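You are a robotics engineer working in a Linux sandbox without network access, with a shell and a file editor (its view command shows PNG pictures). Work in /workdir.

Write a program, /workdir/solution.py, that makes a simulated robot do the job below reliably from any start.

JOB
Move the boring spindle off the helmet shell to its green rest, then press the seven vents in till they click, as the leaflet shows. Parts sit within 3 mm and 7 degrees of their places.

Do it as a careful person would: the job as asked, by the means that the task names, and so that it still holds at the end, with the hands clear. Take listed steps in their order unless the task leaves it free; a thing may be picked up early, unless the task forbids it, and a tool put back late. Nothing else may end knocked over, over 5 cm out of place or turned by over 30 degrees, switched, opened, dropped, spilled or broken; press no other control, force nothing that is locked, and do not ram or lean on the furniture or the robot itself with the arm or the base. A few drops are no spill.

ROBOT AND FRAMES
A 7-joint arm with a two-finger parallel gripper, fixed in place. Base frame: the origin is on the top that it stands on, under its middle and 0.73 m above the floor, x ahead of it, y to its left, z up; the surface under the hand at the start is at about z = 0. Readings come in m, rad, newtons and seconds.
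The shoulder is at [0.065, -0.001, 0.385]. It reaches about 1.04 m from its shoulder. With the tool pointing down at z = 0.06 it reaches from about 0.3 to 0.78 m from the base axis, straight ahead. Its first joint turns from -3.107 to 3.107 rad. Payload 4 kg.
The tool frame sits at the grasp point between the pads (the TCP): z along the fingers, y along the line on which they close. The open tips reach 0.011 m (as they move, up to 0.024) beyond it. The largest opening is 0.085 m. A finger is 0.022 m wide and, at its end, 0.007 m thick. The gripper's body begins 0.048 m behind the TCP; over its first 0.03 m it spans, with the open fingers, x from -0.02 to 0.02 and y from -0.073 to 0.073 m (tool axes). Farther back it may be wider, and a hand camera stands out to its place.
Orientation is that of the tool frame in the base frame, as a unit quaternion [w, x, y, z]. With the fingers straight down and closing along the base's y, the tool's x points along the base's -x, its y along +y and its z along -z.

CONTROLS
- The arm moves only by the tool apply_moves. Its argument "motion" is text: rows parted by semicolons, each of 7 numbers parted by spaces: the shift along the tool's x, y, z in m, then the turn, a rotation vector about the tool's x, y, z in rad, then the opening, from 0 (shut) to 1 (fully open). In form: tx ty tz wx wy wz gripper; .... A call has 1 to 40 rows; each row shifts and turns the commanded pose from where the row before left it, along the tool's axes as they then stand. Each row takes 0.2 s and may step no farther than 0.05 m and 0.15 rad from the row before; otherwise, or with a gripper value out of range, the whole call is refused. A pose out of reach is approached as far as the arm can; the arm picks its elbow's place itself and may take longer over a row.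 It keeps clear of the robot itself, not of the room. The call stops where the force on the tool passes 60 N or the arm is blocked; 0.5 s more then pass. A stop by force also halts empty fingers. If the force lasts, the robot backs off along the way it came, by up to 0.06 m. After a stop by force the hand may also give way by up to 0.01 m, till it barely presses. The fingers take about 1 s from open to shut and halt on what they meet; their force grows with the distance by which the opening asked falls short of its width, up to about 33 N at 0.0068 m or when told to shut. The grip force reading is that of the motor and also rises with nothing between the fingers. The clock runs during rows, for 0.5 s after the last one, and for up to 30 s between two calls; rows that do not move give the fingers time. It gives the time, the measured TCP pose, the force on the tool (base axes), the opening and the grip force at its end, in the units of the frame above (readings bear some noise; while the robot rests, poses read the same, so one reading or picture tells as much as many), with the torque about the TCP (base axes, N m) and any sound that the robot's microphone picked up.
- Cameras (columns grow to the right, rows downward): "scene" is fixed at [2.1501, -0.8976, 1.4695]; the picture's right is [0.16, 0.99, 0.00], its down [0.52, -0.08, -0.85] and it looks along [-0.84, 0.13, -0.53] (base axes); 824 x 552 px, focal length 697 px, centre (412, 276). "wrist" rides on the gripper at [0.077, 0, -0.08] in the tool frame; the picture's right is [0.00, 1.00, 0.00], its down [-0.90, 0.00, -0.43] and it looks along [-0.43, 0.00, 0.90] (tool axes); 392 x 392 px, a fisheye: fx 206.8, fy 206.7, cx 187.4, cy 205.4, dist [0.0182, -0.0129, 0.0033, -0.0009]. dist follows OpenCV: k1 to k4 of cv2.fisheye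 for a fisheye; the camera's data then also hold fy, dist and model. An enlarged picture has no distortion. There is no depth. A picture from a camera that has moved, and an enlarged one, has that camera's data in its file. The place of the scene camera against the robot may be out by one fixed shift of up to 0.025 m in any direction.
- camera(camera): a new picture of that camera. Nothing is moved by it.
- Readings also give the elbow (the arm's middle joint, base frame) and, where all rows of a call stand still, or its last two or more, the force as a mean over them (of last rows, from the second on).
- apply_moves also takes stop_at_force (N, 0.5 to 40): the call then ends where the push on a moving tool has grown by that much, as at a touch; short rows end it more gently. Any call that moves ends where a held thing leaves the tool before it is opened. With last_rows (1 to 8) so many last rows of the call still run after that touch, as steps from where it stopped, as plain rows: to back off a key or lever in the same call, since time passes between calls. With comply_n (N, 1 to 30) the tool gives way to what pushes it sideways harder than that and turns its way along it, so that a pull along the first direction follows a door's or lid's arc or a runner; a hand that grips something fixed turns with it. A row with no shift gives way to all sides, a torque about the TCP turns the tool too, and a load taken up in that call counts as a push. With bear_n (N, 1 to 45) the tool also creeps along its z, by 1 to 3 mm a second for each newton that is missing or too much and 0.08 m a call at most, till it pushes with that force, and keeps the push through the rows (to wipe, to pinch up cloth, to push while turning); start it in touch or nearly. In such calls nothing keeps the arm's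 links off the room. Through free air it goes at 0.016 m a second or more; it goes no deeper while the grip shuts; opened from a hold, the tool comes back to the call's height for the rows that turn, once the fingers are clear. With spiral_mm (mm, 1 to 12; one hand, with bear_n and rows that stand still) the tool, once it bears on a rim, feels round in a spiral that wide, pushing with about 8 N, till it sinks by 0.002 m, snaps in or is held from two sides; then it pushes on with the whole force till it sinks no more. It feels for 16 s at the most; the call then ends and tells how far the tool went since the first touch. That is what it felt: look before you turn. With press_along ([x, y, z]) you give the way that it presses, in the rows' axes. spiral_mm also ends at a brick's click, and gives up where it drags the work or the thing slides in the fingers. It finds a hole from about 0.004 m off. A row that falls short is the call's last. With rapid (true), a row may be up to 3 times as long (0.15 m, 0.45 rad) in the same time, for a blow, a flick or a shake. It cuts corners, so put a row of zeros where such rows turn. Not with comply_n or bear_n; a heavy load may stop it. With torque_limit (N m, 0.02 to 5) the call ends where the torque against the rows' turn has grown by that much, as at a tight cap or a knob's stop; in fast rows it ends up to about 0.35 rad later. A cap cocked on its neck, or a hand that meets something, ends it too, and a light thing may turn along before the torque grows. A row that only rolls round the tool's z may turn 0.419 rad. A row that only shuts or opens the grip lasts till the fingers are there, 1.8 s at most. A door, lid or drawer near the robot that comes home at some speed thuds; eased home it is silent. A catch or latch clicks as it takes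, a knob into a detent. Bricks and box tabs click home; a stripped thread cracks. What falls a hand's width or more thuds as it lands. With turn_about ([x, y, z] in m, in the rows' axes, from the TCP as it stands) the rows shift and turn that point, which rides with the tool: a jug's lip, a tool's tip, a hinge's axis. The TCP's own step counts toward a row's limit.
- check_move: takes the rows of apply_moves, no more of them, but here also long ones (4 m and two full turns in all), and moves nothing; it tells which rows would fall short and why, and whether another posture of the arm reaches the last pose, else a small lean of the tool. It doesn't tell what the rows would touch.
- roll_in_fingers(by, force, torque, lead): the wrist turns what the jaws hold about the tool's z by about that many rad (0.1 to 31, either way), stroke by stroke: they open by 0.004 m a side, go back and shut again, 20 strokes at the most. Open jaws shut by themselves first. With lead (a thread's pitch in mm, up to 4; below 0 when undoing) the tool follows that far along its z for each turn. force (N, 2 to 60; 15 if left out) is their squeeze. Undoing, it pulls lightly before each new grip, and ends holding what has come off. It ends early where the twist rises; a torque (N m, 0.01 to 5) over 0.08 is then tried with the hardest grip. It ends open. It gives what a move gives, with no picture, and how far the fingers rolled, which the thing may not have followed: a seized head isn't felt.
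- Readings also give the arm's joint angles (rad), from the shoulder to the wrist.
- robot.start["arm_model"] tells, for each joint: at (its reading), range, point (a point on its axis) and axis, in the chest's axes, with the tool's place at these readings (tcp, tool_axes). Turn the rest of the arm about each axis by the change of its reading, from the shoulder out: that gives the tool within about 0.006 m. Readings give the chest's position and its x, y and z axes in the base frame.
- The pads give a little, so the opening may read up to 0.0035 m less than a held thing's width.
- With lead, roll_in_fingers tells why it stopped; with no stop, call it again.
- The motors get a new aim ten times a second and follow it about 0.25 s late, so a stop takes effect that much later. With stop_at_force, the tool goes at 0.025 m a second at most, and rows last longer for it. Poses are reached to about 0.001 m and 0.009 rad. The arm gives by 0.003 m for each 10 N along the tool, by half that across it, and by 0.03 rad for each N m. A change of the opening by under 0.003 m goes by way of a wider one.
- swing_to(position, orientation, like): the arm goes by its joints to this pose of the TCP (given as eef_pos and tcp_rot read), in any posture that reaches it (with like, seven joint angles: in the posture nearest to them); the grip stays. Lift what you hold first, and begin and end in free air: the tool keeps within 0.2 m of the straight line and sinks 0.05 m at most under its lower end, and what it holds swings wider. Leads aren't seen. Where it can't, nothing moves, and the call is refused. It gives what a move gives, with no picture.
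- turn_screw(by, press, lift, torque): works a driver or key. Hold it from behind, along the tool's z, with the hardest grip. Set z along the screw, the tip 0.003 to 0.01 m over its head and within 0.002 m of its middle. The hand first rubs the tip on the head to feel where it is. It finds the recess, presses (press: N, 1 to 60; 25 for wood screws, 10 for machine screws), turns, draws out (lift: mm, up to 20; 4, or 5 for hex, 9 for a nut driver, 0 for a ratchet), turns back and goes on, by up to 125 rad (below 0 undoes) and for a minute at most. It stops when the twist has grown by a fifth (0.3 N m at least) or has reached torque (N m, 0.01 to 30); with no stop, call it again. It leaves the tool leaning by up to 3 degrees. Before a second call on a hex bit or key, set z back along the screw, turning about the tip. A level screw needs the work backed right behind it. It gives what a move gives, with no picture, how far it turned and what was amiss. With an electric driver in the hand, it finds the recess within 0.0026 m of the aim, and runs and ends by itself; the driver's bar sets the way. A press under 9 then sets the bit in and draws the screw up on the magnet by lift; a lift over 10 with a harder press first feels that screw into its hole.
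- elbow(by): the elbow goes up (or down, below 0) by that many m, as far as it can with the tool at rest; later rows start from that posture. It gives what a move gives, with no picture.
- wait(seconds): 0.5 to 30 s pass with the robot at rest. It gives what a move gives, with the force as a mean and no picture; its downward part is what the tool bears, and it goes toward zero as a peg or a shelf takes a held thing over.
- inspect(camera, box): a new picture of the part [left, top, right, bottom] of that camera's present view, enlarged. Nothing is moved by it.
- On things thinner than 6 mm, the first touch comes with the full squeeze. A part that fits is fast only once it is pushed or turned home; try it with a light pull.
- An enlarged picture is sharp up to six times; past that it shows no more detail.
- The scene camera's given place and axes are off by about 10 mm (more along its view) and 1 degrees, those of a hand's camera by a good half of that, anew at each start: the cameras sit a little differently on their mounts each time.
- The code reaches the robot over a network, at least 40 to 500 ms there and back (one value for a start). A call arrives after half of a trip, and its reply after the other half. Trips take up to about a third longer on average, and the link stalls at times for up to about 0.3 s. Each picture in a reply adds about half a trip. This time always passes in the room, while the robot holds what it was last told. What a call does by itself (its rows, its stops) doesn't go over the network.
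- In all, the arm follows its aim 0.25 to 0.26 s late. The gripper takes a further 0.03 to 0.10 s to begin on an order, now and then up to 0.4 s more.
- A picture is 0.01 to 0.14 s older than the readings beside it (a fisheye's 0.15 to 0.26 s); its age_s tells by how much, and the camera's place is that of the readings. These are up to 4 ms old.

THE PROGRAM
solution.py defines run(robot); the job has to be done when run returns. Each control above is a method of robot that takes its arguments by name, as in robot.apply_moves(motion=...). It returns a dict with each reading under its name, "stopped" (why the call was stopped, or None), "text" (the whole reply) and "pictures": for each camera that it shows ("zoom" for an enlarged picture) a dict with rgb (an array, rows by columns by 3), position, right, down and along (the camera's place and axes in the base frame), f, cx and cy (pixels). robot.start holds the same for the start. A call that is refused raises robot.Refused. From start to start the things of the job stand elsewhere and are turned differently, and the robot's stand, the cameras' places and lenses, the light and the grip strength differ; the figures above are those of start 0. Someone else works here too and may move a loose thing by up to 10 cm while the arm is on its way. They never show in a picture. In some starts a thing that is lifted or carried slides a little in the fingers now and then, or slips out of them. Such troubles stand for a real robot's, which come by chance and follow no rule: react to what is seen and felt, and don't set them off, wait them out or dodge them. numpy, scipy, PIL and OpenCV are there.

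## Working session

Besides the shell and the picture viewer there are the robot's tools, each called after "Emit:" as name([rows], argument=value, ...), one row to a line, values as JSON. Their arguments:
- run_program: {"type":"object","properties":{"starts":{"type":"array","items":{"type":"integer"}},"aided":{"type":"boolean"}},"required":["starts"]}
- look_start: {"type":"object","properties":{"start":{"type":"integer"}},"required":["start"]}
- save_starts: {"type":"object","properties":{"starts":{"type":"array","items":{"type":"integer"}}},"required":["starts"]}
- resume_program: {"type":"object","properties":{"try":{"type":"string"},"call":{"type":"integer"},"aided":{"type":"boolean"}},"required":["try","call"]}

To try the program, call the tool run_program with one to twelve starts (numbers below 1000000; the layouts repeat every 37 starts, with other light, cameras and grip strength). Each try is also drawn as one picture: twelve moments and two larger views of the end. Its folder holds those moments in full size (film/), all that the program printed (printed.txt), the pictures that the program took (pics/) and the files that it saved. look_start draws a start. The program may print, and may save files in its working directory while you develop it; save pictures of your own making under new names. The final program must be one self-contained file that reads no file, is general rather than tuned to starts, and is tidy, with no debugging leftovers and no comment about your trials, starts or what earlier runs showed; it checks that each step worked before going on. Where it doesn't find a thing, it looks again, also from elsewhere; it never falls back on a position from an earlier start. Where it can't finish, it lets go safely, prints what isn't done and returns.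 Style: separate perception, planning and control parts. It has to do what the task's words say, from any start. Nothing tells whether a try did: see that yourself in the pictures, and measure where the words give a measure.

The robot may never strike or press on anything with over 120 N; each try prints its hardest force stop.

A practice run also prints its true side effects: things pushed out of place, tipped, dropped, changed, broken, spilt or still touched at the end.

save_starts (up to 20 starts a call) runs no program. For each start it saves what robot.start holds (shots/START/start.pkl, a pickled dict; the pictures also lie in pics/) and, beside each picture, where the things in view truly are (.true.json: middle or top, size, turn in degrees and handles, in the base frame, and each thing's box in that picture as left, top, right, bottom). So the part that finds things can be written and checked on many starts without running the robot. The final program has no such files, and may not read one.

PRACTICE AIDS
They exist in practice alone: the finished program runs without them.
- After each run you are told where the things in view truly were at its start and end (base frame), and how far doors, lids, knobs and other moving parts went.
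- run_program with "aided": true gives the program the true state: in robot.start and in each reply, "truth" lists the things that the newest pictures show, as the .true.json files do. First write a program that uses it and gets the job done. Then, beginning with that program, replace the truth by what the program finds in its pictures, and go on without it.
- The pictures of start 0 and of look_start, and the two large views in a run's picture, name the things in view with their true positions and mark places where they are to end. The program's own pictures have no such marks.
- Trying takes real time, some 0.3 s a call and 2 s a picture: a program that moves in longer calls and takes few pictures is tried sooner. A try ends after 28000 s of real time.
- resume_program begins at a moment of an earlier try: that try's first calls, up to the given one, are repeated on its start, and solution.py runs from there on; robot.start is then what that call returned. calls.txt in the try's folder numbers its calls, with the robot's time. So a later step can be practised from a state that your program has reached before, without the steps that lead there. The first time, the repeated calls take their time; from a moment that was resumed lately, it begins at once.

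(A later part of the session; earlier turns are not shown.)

```bash
cd /workdir; cat src/20_plan.py
```

```text
# ======================================================================================
# Planning
# ======================================================================================

def beyond(gaps):
    """The signed distance from a box-like body, given the gaps beyond its pairs of faces."""
    return np.sqrt(sum(np.maximum(gap, 0) ** 2 for gap in gaps)) + np.minimum(np.max(gaps, 0), 0)


def box_distance(xyz, low, high):
    return beyond([np.maximum(a - v, v - b) for v, a, b in zip(xyz, low, high)])


def post_distance(xyz, x, y, radius, low, high):
    return beyond([np.hypot(xyz[0] - x, xyz[1] - y) - radius, np.maximum(low - xyz[2], xyz[2] - high)])


class World:
    """The obstacles: the fixtures, the spindle where it stands, loose and seated vents."""

    def __init__(self, jig):
        self.jig = jig
        self.spindle = jig.out(COLLARS[0].centre)
        self.loose, self.seated = [], []

    def floor(self, points):
        """The height of the table, board, plate or rack under the points."""
        x, y, _ = np.moveaxis(self.jig.local(points), -1, 0)[..., None]
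        x0, x1, y0, y1, top = SLABS.T
        return np.max(top * (x > x0) * (x < x1) * (y > y0) * (y < y1), -1)

    def distance(self, points, ignore=None):
        """How far the points are from the nearest obstacle other than the one to ignore."""
        base = np.ascontiguousarray(points.reshape(-1, 3).T)
        local = np.ascontiguousarray(self.jig.local(base.T).T)
        scaled = (local.T - SHELL_CENTRE) / SHELL_HALF
        found = [base[2], (norm(scaled) - 1) * norm(scaled) / norm(scaled / SHELL_HALF),
                 post_distance(local, *REST_TOP[:2], REST_RADIUS, REST_TOP[2] - REST_DEPTH, REST_TOP[2]),
                 post_distance(local, *REST_TOP[:2], 0.014, 0, REST_TOP[2]),
                 box_distance(base, *STAND_PLATE)]
        found += [post_distance(base, *post) for post in STAND_POSTS]
        found += [np.max(faces[:, :3] @ local - faces[:, 3:], 0) for faces in SURROUNDINGS]
        found += [box_distance(local, (x0, y0, -1), (x1, y1, top)) for x0, x1, y0, y1, top in SLABS]
        found += [norm(local.T - clamp) - 0.02 for clamp in CLAMPS]
        found += [norm(base.T - vent.centre) - 0.015 for vent in self.loose + self.seated
                  if vent is not ignore]
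        if self.spindle is not None and self.spindle is not ignore:
            x, y, foot = self.spindle
            found.append(post_distance(base, x, y, 0.035, foot, foot + SPINDLE_TOP))
        return np.min(found, 0).reshape(points.shape[:-1])

    def settled(self, vent, eye):
        """The vent moved along the line of sight onto the surface under it, if that is near."""
        ray = unit(vent.centre - eye)
        gap = self.floor(vent.centre) + vent_height(vent.axis) - vent.centre[2]
        return vent.shifted(ray * gap / ray[2]) if abs(gap) < 0.004 else vent

    def in_sight(self, eye, points):
        share = np.linspace(0.035 / norm(eye - points), 1, 18).T[..., None]
        return self.distance(points[:, None] + share * (eye - points)[:, None]).min(1) > 0.011

    def cells(self, xs, ys):
        """Places on the jig frame's grid where the head of a loose vent could be."""
        points = self.jig.out(grid(xs, ys, [0]))
        points[:, 2] = self.floor(points) + 0.014
        fixtures = World(self.jig)
        return points[fixtures.distance(points) > 0.004]


def clear_of_hand(tool, opening, points):
    """Whether the hand's camera has the points in its view and not behind the fingers."""
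    rays = unit(tool.local(points) - CAMERA.p)
    balls = hand_balls(opening)
    balls = balls[balls[:, 2] > -0.06]
    offsets = balls[:, :3] - CAMERA.p
    hidden = angle(rays[:, None], offsets) < np.arcsin(balls[:, 3] / norm(offsets)) + 0.05
    return ~hidden.any(1) & (angle(rays, CAMERA.R[:, 2]) < 0.85)


def arm_chain(q):
    """The elbow, the wrist and the forearm's axes at the joint angles q."""
    upper = turn_about(UP, q[..., 0]) @ turn_about(EY, q[..., 1])
    fore = upper @ turn_about(-UP, q[..., 2]) @ turn_about(EY, q[..., 3])
    elbow = SHOULDER + UPPER_ARM * upper[..., 2]
    return elbow, elbow + FOREARM * fore[..., 2], fore


def tool_at(q):
    _, wrist, fore = arm_chain(q)
    R = fore @ turn_about(-UP, q[..., 4]) @ turn_about(EY, q[..., 5]) @ turn_about(UP, np.pi - q[..., 6])
    return Frame(wrist + HAND_LENGTH * R[..., 2], R)


def postures(tool, twist, flip):
    """The joint angles for tool poses, given the third joint's angle and the sign of the
    sixth; and how far they are from the ends of their ranges (below 0: out of reach)."""
    reach = tool.p - HAND_LENGTH * tool.R[..., 2] - SHOULDER
    cosine = (dot(reach, reach) - UPPER_ARM ** 2 - FOREARM ** 2) / (2 * UPPER_ARM * FOREARM)
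    bend = np.arccos(np.clip(cosine, -1, 1))
    ahead, aside = FOREARM * np.sin(bend) * np.cos(twist), -FOREARM * np.sin(bend) * np.sin(twist)
    level = dot(reach[..., :2], reach[..., :2]) - aside ** 2
    out = np.sqrt(np.maximum(level, 0))
    q = np.zeros((*out.shape, 7))
    q[..., 0] = np.arctan2(reach[..., 1], reach[..., 0]) - np.arctan2(aside, out)
    q[..., 1] = np.arctan2(out, reach[..., 2]) - np.arctan2(ahead, UPPER_ARM + FOREARM * np.cos(bend))
    q[..., 2], q[..., 3] = twist, bend
    rest = np.swapaxes(arm_chain(q)[2], -1, -2) @ tool.R
    q[..., 4] = -np.arctan2(flip * rest[..., 1, 2], flip * rest[..., 0, 2])
    q[..., 5] = flip * np.arccos(np.clip(rest[..., 2, 2], -1, 1))
    q[..., 6] = np.pi - np.arctan2(flip * rest[..., 2, 1], -flip * rest[..., 2, 0])
    q = wrap(q)
    room = np.minimum(q - JOINT_LOW, JOINT_HIGH - q).min(-1)
    return q, np.minimum(np.minimum(room, bend - 0.2), 4 * (out - 0.08))


def posture_at(tool, reading):
    """The joint angles, near those read, at which the arm's model has the tool at that pose."""
    def misses(q):
        model = tool_at(q)
        return np.r_[model.p - tool.p, 0.2 * (model.R - tool.R).ravel(), 0.01 * (q - reading)]

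    return least_squares(misses, reading).x


def hand_points(tool, balls):
    return tool.p[..., None, :] + balls[:, :3] @ np.swapaxes(tool.R, -1, -2)


def arm_clearance(world, q):
    """The least gap between the arm's links and the world, or the upper arm and the hand."""
    elbow, wrist, _ = arm_chain(q)
    links = [SHOULDER + t * (elbow - SHOULDER) for t in (0.5, 0.62, 0.75, 0.87)]
    links += [elbow + t * (wrist - elbow) for t in np.linspace(0, 0.85, 6)]
    links = np.stack(links, -2)
    hand = hand_points(tool_at(q), np.array([(0, 0, 0), (0, 0, -0.1), (0.06, 0, -0.12)]))
    own = norm(hand[..., None, :] - links[..., None, :4, :]).min((-1, -2)) - 0.13
    return np.minimum(world.distance(links).min(-1) - 0.06, own)


def clearance(world, q, balls):
    hand = world.distance(hand_points(tool_at(q), balls)) - balls[:, 3]
    return np.minimum(hand.min(-1), arm_clearance(world, q))


def travel_time(a, b):
    return np.abs(a - b).max(-1) / 0.34 + 0.7


def plan_route(world, start, goal, opening):
    """Postures that lead from start to goal with room to spare, or None."""
    balls = np.r_[hand_balls(opening), [(0, 0, PAD_TIP, 0.018)]]
    ends = np.array([start, goal])
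    end_room = clearance(world, ends, balls)

    def free(q):
        wanted = np.minimum(0.7 * end_room, end_room) - 0.002 + 0.06 * np.abs(q[:, None] - ends).max(-1)
        return clearance(world, q, balls) > np.minimum(wanted.min(1), 0.035)

    def passable(a, b):
        return free(np.linspace(a, b, 3 + int(np.abs(a - b).max() / 0.035))).all()

    if passable(start, goal):
        return [start, goal]
    chance = np.random.default_rng(0)
    nodes = [ends]
    for q in ends:
        tool = tool_at(q)
        shifts = np.r_[np.outer([0.05, 0.1, 0.17, 0.25, 0.35], UP), np.outer([-0.05, -0.12], tool.R[:, 2]),
                       chance.normal([0, 0, 0.15], 0.1, (25, 3))]
        nodes.append(postures(tool.shifted(shifts), q[2], np.sign(q[5]))[0])
    blend = start + chance.random((200, 1)) * (goal - start)
    blend += chance.normal([0, -0.3, 0, -0.1, 0, 0, 0], 0.35, (200, 7)) * np.linspace(0.3, 2, 200)[:, None]
    nodes = np.concatenate(nodes + [blend])
    usable = np.all((nodes > JOINT_LOW + 0.05) & (nodes < JOINT_HIGH - 0.05), 1) & free(nodes)
    usable &= (nodes[:, 3] > 0.25) & (np.abs(nodes[:, 5]) > 0.15)
    usable[:2] = True
    nodes = nodes[usable]
    costs = travel_time(nodes[:, None], nodes) + 0.5 * norm(nodes[:, None] - nodes) ** 1.5
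    passed = set()
    for _ in range(500):
        before = dijkstra(costs, indices=1, return_predecessors=True)[1]
        if before[0] < 0:
            break
        route = [0]
        while route[-1] != 1:
            route.append(before[route[-1]])
        for a, b in zip(route, route[1:]):
            if (a, b) not in passed and not passable(nodes[a], nodes[b]):
                costs[a, b] = costs[b, a] = 0
                break
            passed.add((a, b))
        else:
            return list(nodes[route])
    return None


@dataclass
class Station:
    """A tool pose to work at, the pose from which it is approached in a straight line, and
    the arm's posture there."""
    pose: Frame
    entry: Frame
    posture: np.ndarray
    opening: float
    cost: float
    index: int


TWISTS, FLIPS = grid([0, 0.5, -0.5, 1, -1, 1.5, -1.5], [1, -1]).T


def stations(world, now, poses, costs, backs=0.0, opening=FULL_OPENING, ignore=None, margin=0.0):
    """Those of the poses that the hand and arm can take, cheapest first. `backs` are the
    shifts from the poses to their entries; `now` is the arm's posture."""
    if not len(costs):
        return []
    backs = np.broadcast_to(backs, poses.p.shape)
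    balls = hand_balls(opening)
    points = hand_points(poses, balls)
    gaps = np.min([world.distance(points + t * backs[:, None], ignore) for t in (0, 0.2, 0.5, 1)], 0)
    gaps -= balls[:, 3] + margin
    fingers, body = gaps[:, balls[:, 3] < 0.02].min(1), gaps[:, balls[:, 3] >= 0.02].min(1)
    costs = costs + 0.5 * np.clip(1 - fingers / 0.003, 0, 1) + 2 * np.clip(1 - body / 0.025, 0, 1) ** 2
    keep = np.flatnonzero((fingers > 0) & (body > 0.002))
    if not len(keep):
        return []
    tools = Frame(poses.p[keep, None], poses.R[keep, None])
    (inner, inner_room), (outer, outer_room) = (
        postures(tools.shifted(t * backs[keep, None]), TWISTS, FLIPS) for t in (0, 1))
    room = np.minimum(inner_room, outer_room)
    room = np.minimum(room, np.minimum(np.abs(inner[..., 5]), np.abs(outer[..., 5])) - 0.2)
    total = costs[keep, None] + 0.3 * np.abs(TWISTS) + 2 * np.clip(1 - room / 0.3, 0, 1) ** 2
    if now is not None:
        total += 0.12 * travel_time(now, outer)
    total[(room < 0.06) | (np.abs(inner - outer).max(-1) > 0.9)] = np.inf
    order = np.argsort(total, None)[:min(1500, np.isfinite(total).sum())]
    if not len(order):
        return []
    rows, columns = np.unravel_index(order, total.shape)
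    gap = np.minimum(*(arm_clearance(world, q[rows, columns]) for q in (inner, outer)))
    total = total[rows, columns] + 2 * np.clip(1 - gap / 0.04, 0, 1) ** 2
    found = {}
    for k in np.argsort(total):
        index = keep[rows[k]]
        if gap[k] > margin and index not in found and len(found) < 40:
            pose = Frame(poses.p[index], poses.R[index])
            found[index] = Station(pose, pose.shifted(backs[index]), outer[rows[k], columns[k]],
                                   opening, total[k], index)
    return list(found.values())


def vantages(world, now, eyes, yaws, costs=0.0):
    """Stations with the tool upright and the camera at one of the eyes; costs by eye and yaw."""
    R = np.tile(turn_about(UP, yaws) @ TOOL_DOWN, (len(eyes), 1, 1))
    poses = Frame(np.repeat(eyes, len(yaws), 0) - R @ CAMERA.p, R)
    costs = np.broadcast_to(costs, (len(eyes), len(yaws))).ravel()
    return stations(world, now, poses, costs, margin=0.025)


WIDE, NARROW = 0.042, 0.031
PAD_CORNERS = grid([-PAD_HALF, PAD_HALF], [0], [PAD_TIP])
FINGERS_ALONG = np.array([0, 0, 1.0])
LEANS = np.linspace(-0.72, 0.72, 13)


def fingertip_lead(centres, direction):
    """How far the fingertips reach past a vent's head middle along a direction (tool frame)."""
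    return np.max([dot(corner - centres, direction) for corner in PAD_CORNERS], 0)


def insertable(held):
    """Whether a vent that is held so (tool frame) can be pressed home."""
    return (angle(-held.axis, FINGERS_ALONG) < 0.8 and abs(held.axis[1]) < 0.3
            and fingertip_lead(held.centre, -held.axis) < HEAD_HALF + 0.001)


def grasps(world, vent, opening, seating):
    """Tool poses that pinch the vent, and their costs. The cheapest hold it ready for its
    hole (`seating` is the cost of that by LEANS); dearer ones let it be stood up, laid on its
    side or just moved, for a new grip."""
    closings = np.r_[spokes(vent.axis, 24), [vent.axis, -vent.axis]]
    closings = closings[np.abs(closings[:, 2]) < 0.3]
    steepest = unit(closings * closings[:, 2:] - UP)
    R = np.stack([np.cross(closings, steepest), closings, steepest], -1)
    R = (R[:, None] @ turn_about(EY, np.radians(steps(-60, 60, 5)))).reshape(-1, 3, 3)
    axes, downs = vent.axis @ R, -R[:, 2]
    lean = np.arctan2(axes[:, 0], -axes[:, 2])
    endwise = np.abs(axes[:, 1]) > 0.5
    centres = grid(steps(-0.009, 0.009, 0.001), [0], steps(0.014, 0.027, 0.0005))
    line = centres[:, None] + axes[:, None, None] * np.linspace(-HEAD_HALF, 0.0043, 12)[:, None]
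    inside = np.minimum(PAD_HALF - np.abs(line[..., 0]), PAD_TIP - line[..., 2])
    hold = np.clip(inside / 0.001, 0, 1).mean(-1) + 20 * np.clip(inside, 0, 0.005).mean(-1)
    hold -= 3 * np.abs(centres[:, 0])
    pads = grid([-0.012, 0.012], np.outer([-1, 1], [opening / 2, opening / 2 + 0.009]).ravel(), [0.005])
    floors = world.floor(vent.centre + pads @ np.swapaxes(R, 1, 2)).max(1)
    hold[fingertip_lead(centres, downs[:, None]) > vent.centre[2] - floors[:, None] - 0.0022] = 0
    sides = unit(FINGERS_ALONG - axes * axes[:, 2:])
    purposes = ((-axes, HEAD_HALF - 0.0012, np.interp(lean, LEANS, seating, 99, 99) + lean ** 2),
                (-axes, 0.013, 3 + np.abs(lean)), (sides, 0.0095, 8 + sides[:, 0] ** 2 + endwise),
                (axes, 0.004, 12 + axes[:, 0] ** 2))
    places, turns, costs = [], [], []
    for direction, lead, cost in purposes:
        merit = hold * (fingertip_lead(centres, direction[:, None]) < lead)
        use = (direction[:, 0] < 0.66) & (direction[:, 2] > 0.55) & (merit.max(1) > 0.45) & (cost < 20)
        middle = vent.centre - np.outer(endwise * STEM_LENGTH / 2, vent.axis)
        places.append((middle - np.einsum("nij,nj->ni", R, centres[merit.argmax(1)]))[use])
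        turns.append(R[use])
        costs.append((cost + 3 * (1 - merit.max(1)) + 2 * np.abs(R[:, 2, 1]))[use])
    return Frame(np.concatenate(places), np.concatenate(turns)), np.concatenate(costs)


def grasp_stations(world, now, vent, seating, failed=()):
    """Ways to pick the vent up, cheapest first; those like the failed poses come late."""
    found = []
    for opening, extra in ((WIDE, 0.0), (NARROW, 0.7)):
        if not found or found[0].cost > 2.5:
            poses, costs = grasps(world, vent, opening, seating)
            for pose in failed:
                alike = np.einsum("nij,ij->n", poses.R, pose.R) > 2.85
                costs = costs + 3 * (alike & (norm(poses.p - pose.p) < 0.02))
            found += stations(world, now, poses, costs + extra, -0.055 * poses.R[..., 2], opening, vent)
    return sorted(found, key=lambda station: station.cost)


def tool_for(held, target, like):
    """The tool pose that brings the held vent to the target with the least turn from `like`."""
    R = turn_onto(like @ held.axis, target.axis) @ like
    return Frame(target.centre - R @ held.centre, R)


def placings(held, target):
    """Tool poses all round the target's axis that bring the held vent there."""
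    R = turn_about(target.axis, circle(24)) @ turn_onto(held.axis, target.axis)
    return Frame(target.centre - R @ held.centre, R)


def seat_stations(world, now, held, seat):
    poses = placings(held, seat)
    return stations(world, now, poses, 0.5 * angle(poses.R[..., 2], -UP), 0.035 * seat.axis,
                    0.036, margin=-0.0015)


def seating_costs(world, seat):
    """How awkward it is to press a vent home that leans in the fingers by each of LEANS."""
    costs = []
    for lean in LEANS:
        axis = np.array([np.sin(lean), 0, -np.cos(lean)])
        centre = PAD_CORNERS[int(lean < 0)] + axis * 0.005 if abs(lean) > 0.3 else FINGERS_ALONG * 0.021
        found = seat_stations(world, None, Part(centre, axis), seat)
        costs.append(found[min(2, len(found) - 1)].cost + (len(found) < 3) if found else 99)
    return np.array(costs) - min(min(costs), 20)


def put_down_stations(world, now, held, seating):
    """Ways to stand or lay the held vent in a free place from which it can be gripped anew,
    each with the vent as it will lie."""
    spots = world.jig.out(grid(steps(-0.35, 0.4, 0.05), [-0.21, -0.25], [0]))
    spots = spots[world.distance(spots + 0.05 * UP) > 0.045]
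    spots = spots[np.all([norm(spots - vent.centre) > 0.09 for vent in world.loose] + [spots[:, 2] == 0], 0)]
    unhandy = 8 * np.abs(norm((spots - SHOULDER)[:, :2]) - 0.46) + norm(spots - tool_at(now).p)
    targets, poses, costs = [], [], []
    for k in np.argsort(unhandy)[:6]:
        for axis in np.r_[[UP, -UP], spokes(UP, 8) @ world.jig.R.T]:
            target = Part(spots[k] + UP * (vent_height(axis) + 0.001), axis, held.colour)
            ring = placings(held, target)
            rolls_to_edge = abs(axis @ world.jig.R[:, 0])
            for p, R in zip(ring.p, ring.R):
                if R[2, 2] < -0.45 and abs(R[2, 1]) < 0.3:
                    targets.append(target)
                    poses.append((p, R))
                    costs.append(unhandy[k] + 4 * (1 - axis[2]) + rolls_to_edge + 3 * abs(R[2, 1]))
    if not poses:
        return
    poses = Frame(*map(np.array, zip(*poses)))
    prospects, dear = {}, []
    for station in stations(world, now, poses, np.array(costs), 0.04 * UP, 0.036, margin=-0.001):
        target = targets[station.index]
        if target not in prospects:
            next_grips = grasp_stations(world, station.posture, target, seating)
            prospects[target] = next_grips[0].cost if next_grips else np.inf
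        if prospects[target] < 7 - 4 * min(target.axis[2], 0):
            yield station, target
        else:
            dear.append((station, target))
    yield from sorted(dear, key=lambda pair: prospects[pair[1]])


def search_stations(world, now, cells, weights, visited):
    """Vantages over the table, by how much weight of the cells they show from above."""
    eyes = world.jig.out(grid(steps(-0.45, 0.45, 0.1), steps(-0.34, 0.16, 0.1), [0.3, 0.43]))
    eyes = eyes[np.all([norm(eyes - eye) > 0.03 for eye in visited] + [world.distance(eyes) > 0.08], 0)]
    cells, weights = cells[::1 + len(cells) // 300], weights[::1 + len(cells) // 300]
    gains = np.zeros(len(eyes))
    for k, eye in enumerate(eyes):
        under = angle(eye - cells, UP) < 0.55
        if under.any():
            gains[k] = weights[under] @ world.in_sight(eye, cells[under])
    useful = gains > 0
    if not useful.any():
        return []
    return vantages(world, now, eyes[useful], circle(8), -2 * np.log(gains[useful, None]))
```

```bash
cd /workdir; cat src/30_control.py; sed -n 1,230p src/40_job.py
```

```text
# ======================================================================================
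# Control
# ======================================================================================

class Setback(Exception):
    """A step did not work out; it may be tried again."""


class Arm:
    """Moves, grips and takes pictures, and keeps track of the commanded pose (`aim`)."""

    def __init__(self, robot):
        self.robot, self.reply = robot, robot.start
        self.lens = robot.start["pictures"]["wrist"]
        self.aim, self.opening = self.tool, FULL_OPENING
        self.mount, self.still, self.heard = np.zeros(6), True, ""

    @property
    def tool(self):
        turned = Rotation.from_quat(np.roll(self.reply["tcp_rot"], -1))
        return Frame(np.array(self.reply["eef_pos"], float), turned.as_matrix())

    @property
    def posture(self):
        return posture_at(self.tool, np.array(self.reply["joint angles"], float))

    @property
    def width(self):
        return self.reply["gripper_width"]

    @property
    def holding(self):
        return self.opening == 0 and self.width > 0.012

    def _note(self, reply, goal):
        """Take in a move's reply; whether the move got to its goal."""
        self.reply, self.still = reply, False
        self.heard += " ".join(reply["text"].split("heard:")[1:])
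        self.aim, miss = goal, goal.local(self.tool.p)
        if reply["stopped"] or norm(miss) > 0.004 + 0.0003 * norm(np.array(reply["contact_force"])) \
                or np.trace(goal.R.T @ self.tool.R) < 1 + 2 * np.cos(0.05):
            self.aim = self.tool
        log(f"   move {goal.p} miss {(self.tool.p - goal.p) * 1000} F {reply['contact_force']} w {self.width} q {reply['joint angles']} t {reply['time_s']}", reply["stopped"] or "", *reply["text"].split("heard:")[1:])  #dbg
        return self.aim is goal

    def _rows(self, goal, step, start=None):
        start = start or self.aim
        shift, twist = goal.p - start.p, Rotation.from_matrix(start.R.T @ goal.R).as_rotvec()
        count = int(np.clip(np.ceil(max(norm(shift) / step, norm(twist) / 0.1)), 1, 40))
        return ";".join(" ".join(f"{value:.6f}" for value in (
            *(shift / count @ start.R @ turn(twist * k / count)), *(twist / count),
            self.opening / FULL_OPENING)) for k in range(count))

    def line(self, goal, step=0.025, **options):
        """Move straight to the goal, `step` m to a row; whether it got there."""
        return self._note(self.robot.apply_moves(motion=self._rows(goal, step), **options), goal)

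    def can_reach(self, goal):
        return not self.robot.check_move(motion=self._rows(goal, 0.025)).get("would fall short")

    def swing(self, start, goal):
        """Move by the joints from one posture to another; whether it got there."""
        way = tool_at(np.linspace(start, goal, 9)).p
        chord = unit(way[-1] - way[0])
        bulge = norm(np.cross(way - way[0], chord)).max()
        if bulge > 0.12 or way[:, 2].min() < way[[0, -1], 2].min() - 0.025:
            return self.swing(start, (start + goal) / 2) and self.swing((start + goal) / 2, goal)
        pose = tool_at(goal)
        try:
            reply = self.robot.swing_to(
                position=pose.p.tolist(), like=goal.tolist(),
                orientation=np.roll(Rotation.from_matrix(pose.R).as_quat(), 1).tolist())
        except self.robot.Refused as why:
            log("   refused", goal, why)  #dbg
            return False
        log("   like", goal, "off", np.abs(np.array(reply["joint angles"]) - goal).max())  #dbg
        return self._note(reply, pose) and np.abs(reply["joint angles"] - goal).max() < 0.5

    def grip(self, opening):
        if opening != self.opening:
            self.opening = opening
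            self.line(self.aim)

    def feel_in(self, direction, force):
        """Feel round for the hole that a held thing has just missed, and push it in."""
        rows = ";".join([self._rows(self.aim, 1)] * 5)
        reply = self.robot.apply_moves(motion=rows, bear_n=force, spiral_mm=4,
                                       press_along=(direction @ self.aim.R).tolist())
        log("   spiral:", reply["text"].replace("\n", " | "))  #dbg
        self._note(reply, self.aim)
        self.aim = self.tool

    def pause(self, seconds):
        self.reply, self.still = self.robot.wait(seconds=seconds), True

    def look(self):
        if not self.still:
            self.pause(0.5)
        return Picture(self.robot.camera(camera="wrist")["pictures"]["wrist"], self.mount)

    def lens_now(self):
        """The wide picture's geometry at the present pose."""
        axes = self.tool.R @ CAMERA.R
        return Picture(dict(self.lens, position=self.tool.out(CAMERA.p), right=axes[:, 0],
                            down=axes[:, 1], along=axes[:, 2]), self.mount)

    def zoom(self, point, half):
        """An enlarged picture that reaches `half` m to each side of the point."""
        if not self.still:
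            self.pause(0.5)
        lens = self.lens_now()
        size = np.array(lens.rgb.shape[1::-1])
        half = np.clip(half / lens.pixel_size(point), 30, 130)
        middle = np.clip(lens.project(point), half, size - half)
        box = np.r_[middle - half, middle + half].astype(int).tolist()
        return Picture(self.robot.inspect(camera="wrist", box=box)["pictures"]["zoom"], self.mount)


# ======================================================================================
# The job
# ======================================================================================

class Job:
    def __init__(self, robot):
        self.robot, self.arm = robot, Arm(robot)
        self.survey = self.world = self.held = None
        self.lost_at, self.failed = None, []
        self.left = ["spindle to its rest"] + [f"{collar.colour} vent" for collar in COLLARS]

    def do(self):
        self.attempt(self.locate_jig, 1)
        self.attempt(self.calibrate_camera, 2)
        self.attempt(self.park_spindle, 5)
        self.left.pop(0)
        self.arm.grip(WIDE)
        self.search(lambda: len(self.world.loose) >= len(COLLARS), self.survey.jig.p, 1)
        for collar in COLLARS:
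            seat = collar.shifted(collar.axis * HEAD_HALF).out_of(self.survey.jig)
            seating, self.failed = seating_costs(self.world, seat), []
            self.attempt(lambda: self.fit_vent(seat, seating), 12)
            self.world.seated.append(seat)
            self.left.pop(0)

    def attempt(self, step, times):
        """Repeat a step until it reports that it is done."""
        reason = "it did not work out"
        for _ in range(times):
            try:
                if step():
                    return
            except Setback as setback:
                log("SETBACK", setback)  #dbg
                reason = setback
        raise Setback(reason)

    def travel(self, options):
        """Go to the entry of the first of the stations that can be reached, and return it."""
        arm, carrying = self.arm, self.arm.holding
        for station in islice(options, 8):
            now = arm.posture
            if np.abs(now - station.posture).max() < 0.25 and norm(arm.aim.p - station.entry.p) < 0.03:
                there = arm.line(station.entry)
            else:
                route = plan_route(self.world, now, station.posture, max(arm.opening, arm.width))
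                log("  route", route and len(route) - 1)  #dbg
                there = route and all(arm.swing(a, b) for a, b in zip(route, route[1:]))
            if carrying and not arm.holding:
                raise Setback("the vent slipped out of the fingers")
            if there and (station.pose.p == station.entry.p).all() or there and arm.can_reach(station.pose):
                return station
        raise Setback("no free way to go")

    def view_from(self, eye, yaws, costs=0.0):
        """Put the camera at the eye, or failing that near it."""
        shifts = np.r_[[(0, 0, 0)], 0.06 * spokes(UP, 6), 0.13 * spokes(UP, 6), [0.06 * UP]]
        self.travel(vantages(self.world, self.arm.posture, eye + shifts, yaws,
                             costs + 25 * norm(shifts)[:, None]))

    def in_view(self, points):
        eye = self.arm.tool.out(CAMERA.p)
        return (self.world.in_sight(eye, points)
                & clear_of_hand(self.arm.tool, max(self.arm.opening, self.arm.width), points))

    # ---- finding the jig ----

    def locate_jig(self):
        pictures, arm = self.robot.start["pictures"], self.arm
        jig = find_jig(Picture(pictures["wrist"])) or find_jig(Picture(pictures["scene"]))
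        for k in range(8):
            if jig:
                self.world = World(jig)
                self.view_from(jig.out([0.08, -0.03, 0.56] + 0.05 * min(k, 1) * spokes(UP, 8)[k]), circle(8))
            else:
                raised = arm.aim.shifted(UP * max(0.0, 0.52 - arm.aim.p[2]))
                arm.line(Frame(raised.p, turn(UP * (1.2, 1.2, -2.4, -1.2, -1.2)[k % 5]) @ raised.R))
            seen = find_jig(arm.look())
            if seen and jig:
                self.survey = Survey(seen, np.zeros(6), np.zeros((3, 2)))
                self.world = World(seen)
                return True
            jig = jig or seen or find_jig(Picture(self.robot.camera(camera="scene")["pictures"]["scene"]))
        raise Setback("the jig with the spindle and the rest was not found")

    def calibrate_camera(self):
        """Look at the jig from four sides and fit its place and the camera's mounting error."""
        arm, jig, views, used = self.arm, self.survey.jig, [], []
        marks = np.array([disc.centre for disc, _ in self.survey.discs()])
        groups = np.split(np.arange(len(marks)), np.cumsum([len(COLLARS) - 1, len(RACKS[0])]))
        for eye in ((0.2, -0.06, 0.48), (0.02, -0.13, 0.48), (-0.17, -0.02, 0.48), (0.07, 0.1, 0.48)):
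            yaws = circle(16)
            self.view_from(jig.out(eye), yaws, sum(4 * np.exp(-wrap(yaws - yaw) ** 2 / 0.8) for yaw in used))
            used.append(np.arctan2(-arm.aim.R[1, 0], -arm.aim.R[0, 0]))
            unhidden = self.in_view(marks + 0.012 * UP)
            for group in groups:
                points = marks[group[unhidden[group]]]
                if len(points) > 1:
                    rays = unit(points - arm.tool.out(CAMERA.p))
                    half = angle(rays, rays.mean(0)).max() * 0.35 + 0.04
                    views.append((arm.zoom(arm.tool.out(CAMERA.p) + unit(rays.mean(0)) * 0.35, half).data, unhidden))
        keep("calib", (self.survey, views))  #dbg
        survey, misses = calibrate(self.survey, views)
        log("calibrated", survey.jig.p, np.degrees(np.arctan2(survey.jig.R[1, 0], survey.jig.R[0, 0])), survey.mount, survey.offsets.ravel(), len(misses), np.median(misses), np.mean(misses < 0.001))  #dbg
        if np.sum(misses < 0.001) < 14 or np.median(misses) > 0.001:
            raise Setback("the camera could not be calibrated on the jig")
        self.survey, self.world, arm.mount = survey, World(survey.jig), survey.mount
        return True

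    # ---- the spindle ----

    def find_spindle(self):
        """The frame of the foot of the standing spindle, seen from above."""
        top = self.world.spindle + UP * SPINDLE_TOP
        yaws = np.arctan2(self.survey.jig.R[1, 0], self.survey.jig.R[0, 0]) + circle(4)
        self.view_from(top + UP * 0.16, yaws)
        cap = find_cap(self.arm.zoom(top, 0.065), top)
        log("cap", cap and (cap.p, np.degrees(np.arctan2(cap.R[1, 0], cap.R[0, 0]))), "expected", top)  #dbg
        if cap is None:
            raise Setback("the spindle is not where it stood")
        return cap.shifted(-UP * SPINDLE_TOP)

    def park_spindle(self):
        arm, world, rest = self.arm, self.world, self.survey.rest()
        foot = self.find_spindle()
        world.spindle = foot.p
        if norm(foot.p - rest) < 0.0018:
            return True
        arm.grip(FULL_OPENING)
        R = turn_about(UP, circle(4)) @ foot.R @ TOOL_DOWN
        there = {station.index: station.cost for station in stations(
            world, None, Frame(np.tile(rest + UP * SPINDLE_GRIP, (4, 1)), R), np.zeros(4), 0.08 * UP,
            ignore=world.spindle)}
        station = self.travel(stations(
            world, arm.posture, Frame(np.tile(foot.p + UP * SPINDLE_GRIP, (4, 1)), R),
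            np.array([there.get(k, 50) for k in range(4)]), 0.09 * UP, ignore=world.spindle))
        if arm.line(station.pose, stop_at_force=6):
            arm.grip(0)
            if abs(arm.width - SPINDLE_WIDTH) < 0.005:
                self.carry_spindle(station.pose, rest)
        arm.grip(FULL_OPENING)
        arm.line(arm.aim.shifted(0.09 * UP))
        return False

    def carry_spindle(self, grasp, rest):
        arm = self.arm
        watch = GripWatch(arm.look(), arm.tool)
        height = max(grasp.p[2] + SPINDLE_BIT + 0.025, COLLARS[0].centre[2] + SPINDLE_GRIP)
        lifted = Frame(np.r_[grasp.p[:2], height], grasp.R)
        for goal, step in ((lifted, 0.008), (Frame(np.r_[rest[:2], height], grasp.R), 0.015)):
            if not arm.line(goal, step) and not arm.holding:
                raise Setback("the spindle slipped out of the fingers")
        for _ in range(4):
            slip, likeness = watch.slip(arm.look(), arm.tool)
            log("spindle slip", slip.p * 1000, np.degrees(np.arcsin(slip.R[0, 2])), likeness)  #dbg
            if likeness < 0.5:
                slip = Frame(np.zeros(3), np.eye(3))
            R = grasp.R @ slip.R.T
            goal = Frame(rest + UP * SPINDLE_GRIP - R @ slip.p, R)
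            above = goal.shifted(UP * (SPINDLE_BIT + 0.01))
            near = norm(above.p - arm.aim.p) < 0.002
            arm.line(above, 0.01)
            if near:
                arm.line(goal.shifted(-0.004 * UP), 0.002, stop_at_force=7)
                if arm.tool.p[2] < goal.p[2] + 0.008:
                    break
                arm.line(above, 0.005)
        else:
            arm.line(goal.shifted(-0.004 * UP), 0.002, stop_at_force=7)
        self.world.spindle = rest

    # ---- finding vents ----

    def scan(self, picture, cells):
        """Note the vents that the picture shows at the cells, and return them."""
        holes = np.array([disc.centre for disc, radius in self.survey.discs() if radius == RACK_HOLE_RADIUS])
        found = []
        for vent in find_vents(picture, cells, holes):
            if vent.score < SURE and picture.pixel_size(vent.centre) > 0.00045:
                vent = fit_vent(self.arm.zoom(vent.centre, 0.03), vent.centre, ALL_AXES, 0.005)
            plain = vent.colour in ("red", "blue") and vent.score > LIKELY
            log("  saw", vent.colour, round(vent.score, 2), vent.centre, vent.axis)  #dbg
            if (plain or vent.colour and vent.score > SURE) and all(
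                    norm(vent.centre - other.centre) > 0.018 for other in found):
                found.append(self.world.settled(vent, picture.camera.p))
        self.world.loose = found + [old for old in self.world.loose
                                    if all(norm(old.centre - new.centre) > 0.018 for new in found)]
        return found

    def search(self, enough, near, rounds):
        """Look the table over, starting near a point, until `enough` is found."""
        arm, world = self.arm, self.world
        for k in range(rounds):
            cells = world.cells(steps(-0.4, 0.42, 0.02), steps(-0.28, 0.26, 0.02)) if k == 0 else \
                world.cells(steps(-0.58, 0.58, 0.02), steps(-0.42, 0.36, 0.02))
            visited = []
            for _ in range(12):
                cells = self.scan_from_here(cells, near, enough)
                if enough():
                    return
                weights = 1 / (1 + (norm(cells - near) / 0.25) ** 4)
                options = search_stations(world, arm.posture, cells, weights, visited)
                if not options:
                    break
                visited.append(self.travel(options).pose.out(CAMERA.p))

    def scan_from_here(self, cells, near, enough):
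        """Scan the cells that are in good view, tile by tile; returns the others."""
        eye = self.arm.tool.out(CAMERA.p)
        good = self.in_view(cells) & (angle(eye - cells, UP) < 0.7) & (norm(eye - cells) < 0.56)
        unseen, least = np.ones(len(cells), bool), min(6, max(1, good.sum() // 2))
        while not enough():
            points = cells[good & unseen]
            counts = (norm(points[:, None] - points) < 0.1).sum(1)
            if not len(points) or counts.max() < least:
                break
            picture = self.arm.zoom(points[np.argmax(counts / (1 + norm(points - near)))], 0.115)
            shown = good & picture.shows(cells, 0.016)
            if not (shown & unseen).any():
                break
            log("  tile", cells[shown].mean(0), (shown & unseen).sum(), "of", unseen.sum())  #dbg
            self.scan(picture, cells[shown])
            unseen &= ~shown
        return cells[unseen]

    # ---- handling vents ----

    def fit_vent(self, seat, seating):
        """One round of getting a vent into its seat; whether it is in."""
        try:
```

```bash
cd /workdir; sed -n 231,420p src/40_job.py
```

```text
            if not self.arm.holding:
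                self.pick(seat.colour, seating)
            if insertable(self.held) and seat_stations(self.world, None, self.held, seat):
                return self.insert(seat)
            self.put_down(seating)
            return False
        except Setback:
            if self.arm.opening == 0 and not self.arm.holding:
                self.lost_at = self.arm.tool.p * [1, 1, 0]
                self.arm.grip(WIDE)
                self.arm.pause(2)
            raise

    def pick(self, colour, seating):
        arm, world = self.arm, self.world

        def known():
            return [vent for vent in world.loose if vent.colour == colour]

        if not known():
            self.search(known, self.survey.jig.p if self.lost_at is None else self.lost_at, 2)
        choices = [(grasp_stations(world, arm.posture, vent, seating, self.failed), vent) for vent in known()]
        choices = [choice for choice in choices if choice[0]]
        if not choices:
            world.loose = [vent for vent in world.loose if vent.colour != colour]
            raise Setback(f"no {colour} vent was found where it can be gripped")
        options, vent = min(choices, key=lambda choice: choice[0][0].cost)
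        for fresh in (False, True, True, True):
            seen_from = arm.aim
            station = self.travel(options)
            log("pick", vent.colour, vent.centre, vent.axis, "cost", station.cost, "held", vent.within(station.pose).centre, vent.within(station.pose).axis, station.opening)  #dbg
            arm.grip(station.opening)
            if fresh and norm(seen_from.p - station.entry.p) < 0.04:
                break
            vent = self.look_again(vent)
            options = grasp_stations(world, arm.posture, vent, seating, self.failed)
        if arm.line(station.pose, 0.005, stop_at_force=7) or norm(arm.tool.p - station.pose.p) < 0.002:
            arm.grip(0)
        if arm.holding and 0.017 < arm.width < 0.027:
            self.held = vent.within(station.pose)
            world.loose.remove(vent)
            arm.line(arm.aim.shifted(0.004 * UP).backed(0.008))
        else:
            self.failed.append(station.pose)
            arm.grip(station.opening)
        arm.line(station.entry)
        if not arm.holding:
            raise Setback("the grip on the vent failed")

    def look_again(self, vent):
        """The vent as it now lies, seen from close by."""
        world = self.world
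        cells = world.cells(*(steps(v - 0.04, v + 0.04, 0.01) for v in world.jig.local(vent.centre)[:2]))
        world.loose.remove(vent)
        picture = self.arm.zoom(vent.centre, 0.05)
        found = [seen for seen in self.scan(picture, cells[picture.shows(cells, 0.01)])
                 if seen.colour == vent.colour]
        if not found:
            self.lost_at = vent.centre
            raise Setback("the vent has been moved")
        return min(found, key=lambda seen: norm(seen.centre - vent.centre))

    def look_in_hand(self):
        """Measure how the vent sits in the fingers."""
        picture = self.arm.zoom(self.arm.tool.out(self.held.centre), 0.024)
        tool = self.arm.tool
        expected = self.held.out_of(tool)
        axes = turn_about(tool.R[:, 1], steps(-0.3, 0.3, 0.15)) @ expected.axis
        seen = fit_vent(picture, expected.centre, axes, 0.004)
        if seen.score < SURE:
            seen = max(seen, fit_vent(picture, expected.centre, ALL_AXES @ tool.R.T, 0.012),
                       key=lambda vent: vent.score)
        log("in hand", round(seen.score, 2), seen.within(tool).centre, seen.within(tool).axis, "expected", self.held.centre, self.held.axis)  #dbg
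        if seen.score > LIKELY:
            self.held = replace(seen.within(tool), colour=self.held.colour)

    def line_up(self, target, way, gap):
        """Bring the held vent to `gap` short of the target, and return the tool pose that
        takes it all the way; None if the vent has shifted too much for that."""
        arm = self.arm
        for _ in range(3):
            before = self.held
            self.look_in_hand()
            if angle(before.axis, self.held.axis) > 0.35:
                return None
            goal = tool_for(self.held, target, arm.aim.R)
            arm.line(goal.shifted(way * gap), 0.008)
            if not arm.holding:
                raise Setback("the vent slipped out of the fingers")
            if norm(before.centre - self.held.centre) < 0.003 and angle(before.axis, self.held.axis) < 0.1:
                break
        return goal

    def insert(self, seat):
        arm = self.arm
        self.travel(seat_stations(self.world, arm.posture, self.held, seat))
        goal = self.line_up(seat, seat.axis, STEM_LENGTH + 0.004)
        if goal is None:
            return False

        def short():
            return (arm.tool.p - goal.p) @ seat.axis

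        arm.heard = ""
        arm.line(goal, 0.0015, stop_at_force=7)
        if short() > STEM_LENGTH - 0.003:
            arm.feel_in(-seat.axis, 12)
        if short() > STEM_LENGTH - 0.003:
            arm.line(arm.aim.shifted(0.025 * seat.axis))
            raise Setback("the vent did not enter its hole")
        arm.line(arm.aim.shifted(-(short() + 0.008) * seat.axis), 0.001, stop_at_force=20)
        log("pushed", short(), arm.heard)  #dbg
        arm.line(arm.aim.shifted(0.002 * seat.axis))
        arm.grip(0.036)
        arm.line(arm.aim.shifted(0.05 * seat.axis))
        arm.grip(WIDE)
        return self.check_seat(seat)

    def check_seat(self, seat):
        """Whether the vent is home; one that stands proud is pressed with the fingertips."""
        arm = self.arm
        for _ in range(3):
            seen = fit_vent(arm.zoom(seat.centre, 0.03), seat.centre, [seat.axis], 0.008)
            proud = (seen.centre - seat.centre) @ seat.axis
            log("SEAT", round(seen.score, 2), seen.colour, (seen.centre - seat.centre) @ self.survey.jig.R * 1000, "proud", proud, "tilt", np.degrees(angle(seen.axis, seat.axis)), seen.within(self.survey.jig).centre, seen.within(self.survey.jig).axis, arm.heard)  #dbg
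            clicked = "snap" in arm.heard or "click" in arm.heard
            if not clicked and (seen.score < LIKELY or seen.colour != seat.colour):
                self.lost_at = seat.centre * [1, 1, 0]
                return False
            if clicked and (proud < 0.004 or seen.score < LIKELY):
                return True
            self.press(seat)
        return proud < 0.002

    def press(self, seat):
        arm = self.arm
        arm.grip(0)
        tips = [Part(FINGERS_ALONG * (PAD_TIP + HEAD_HALF), -FINGERS_ALONG)]
        for lean in (0.35, -0.35):
            axis = np.array([np.sin(lean), 0, -np.cos(lean)])
            tips.append(Part(PAD_CORNERS[int(lean < 0)] - axis * HEAD_HALF, axis))
        station = self.travel(option for tip in tips
                              for option in seat_stations(self.world, arm.posture, tip, seat)[:3])
        arm.line(station.pose.shifted(-0.009 * seat.axis), 0.0015, stop_at_force=24)
        arm.line(station.entry.shifted(0.015 * seat.axis))
        arm.grip(WIDE)

    def put_down(self, seating):
        """Stand or lay the held vent in a free place, to grip it anew."""
        arm, targets = self.arm, {}

        def options():
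            for station, target in put_down_stations(self.world, arm.posture, self.held, seating):
                targets[station.index] = target
                yield station

        target = targets[self.travel(options()).index]
        log("put down", target.centre, target.axis)  #dbg
        goal = self.line_up(target, UP, 0.008)
        if goal is None:
            return
        arm.line(goal.shifted(-0.003 * UP), 0.001, stop_at_force=3)
        arm.grip(WIDE)
        self.world.loose.append(target)
        arm.line(arm.aim.backed(0.055), 0.012)

    def withdraw(self):
        """Let go of whatever is held, as low as can be, and lift the hand clear."""
        arm = self.arm
        if arm.holding:
            arm.line(arm.aim.shifted(-UP * arm.aim.p[2]), 0.02, stop_at_force=5)
            arm.grip(min(FULL_OPENING, arm.width + 0.02))
        arm.line(arm.aim.backed(0.05), stop_at_force=10)


def run(robot):
    job = Job(robot)
    try:
        job.do()
        print("Done: the spindle is on its rest and the seven vents have clicked in.")
    except (Setback, robot.Refused) as trouble:
        print(f"Stopped, as {trouble}. Not done: {', '.join(job.left)}.")
    job.withdraw()
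```

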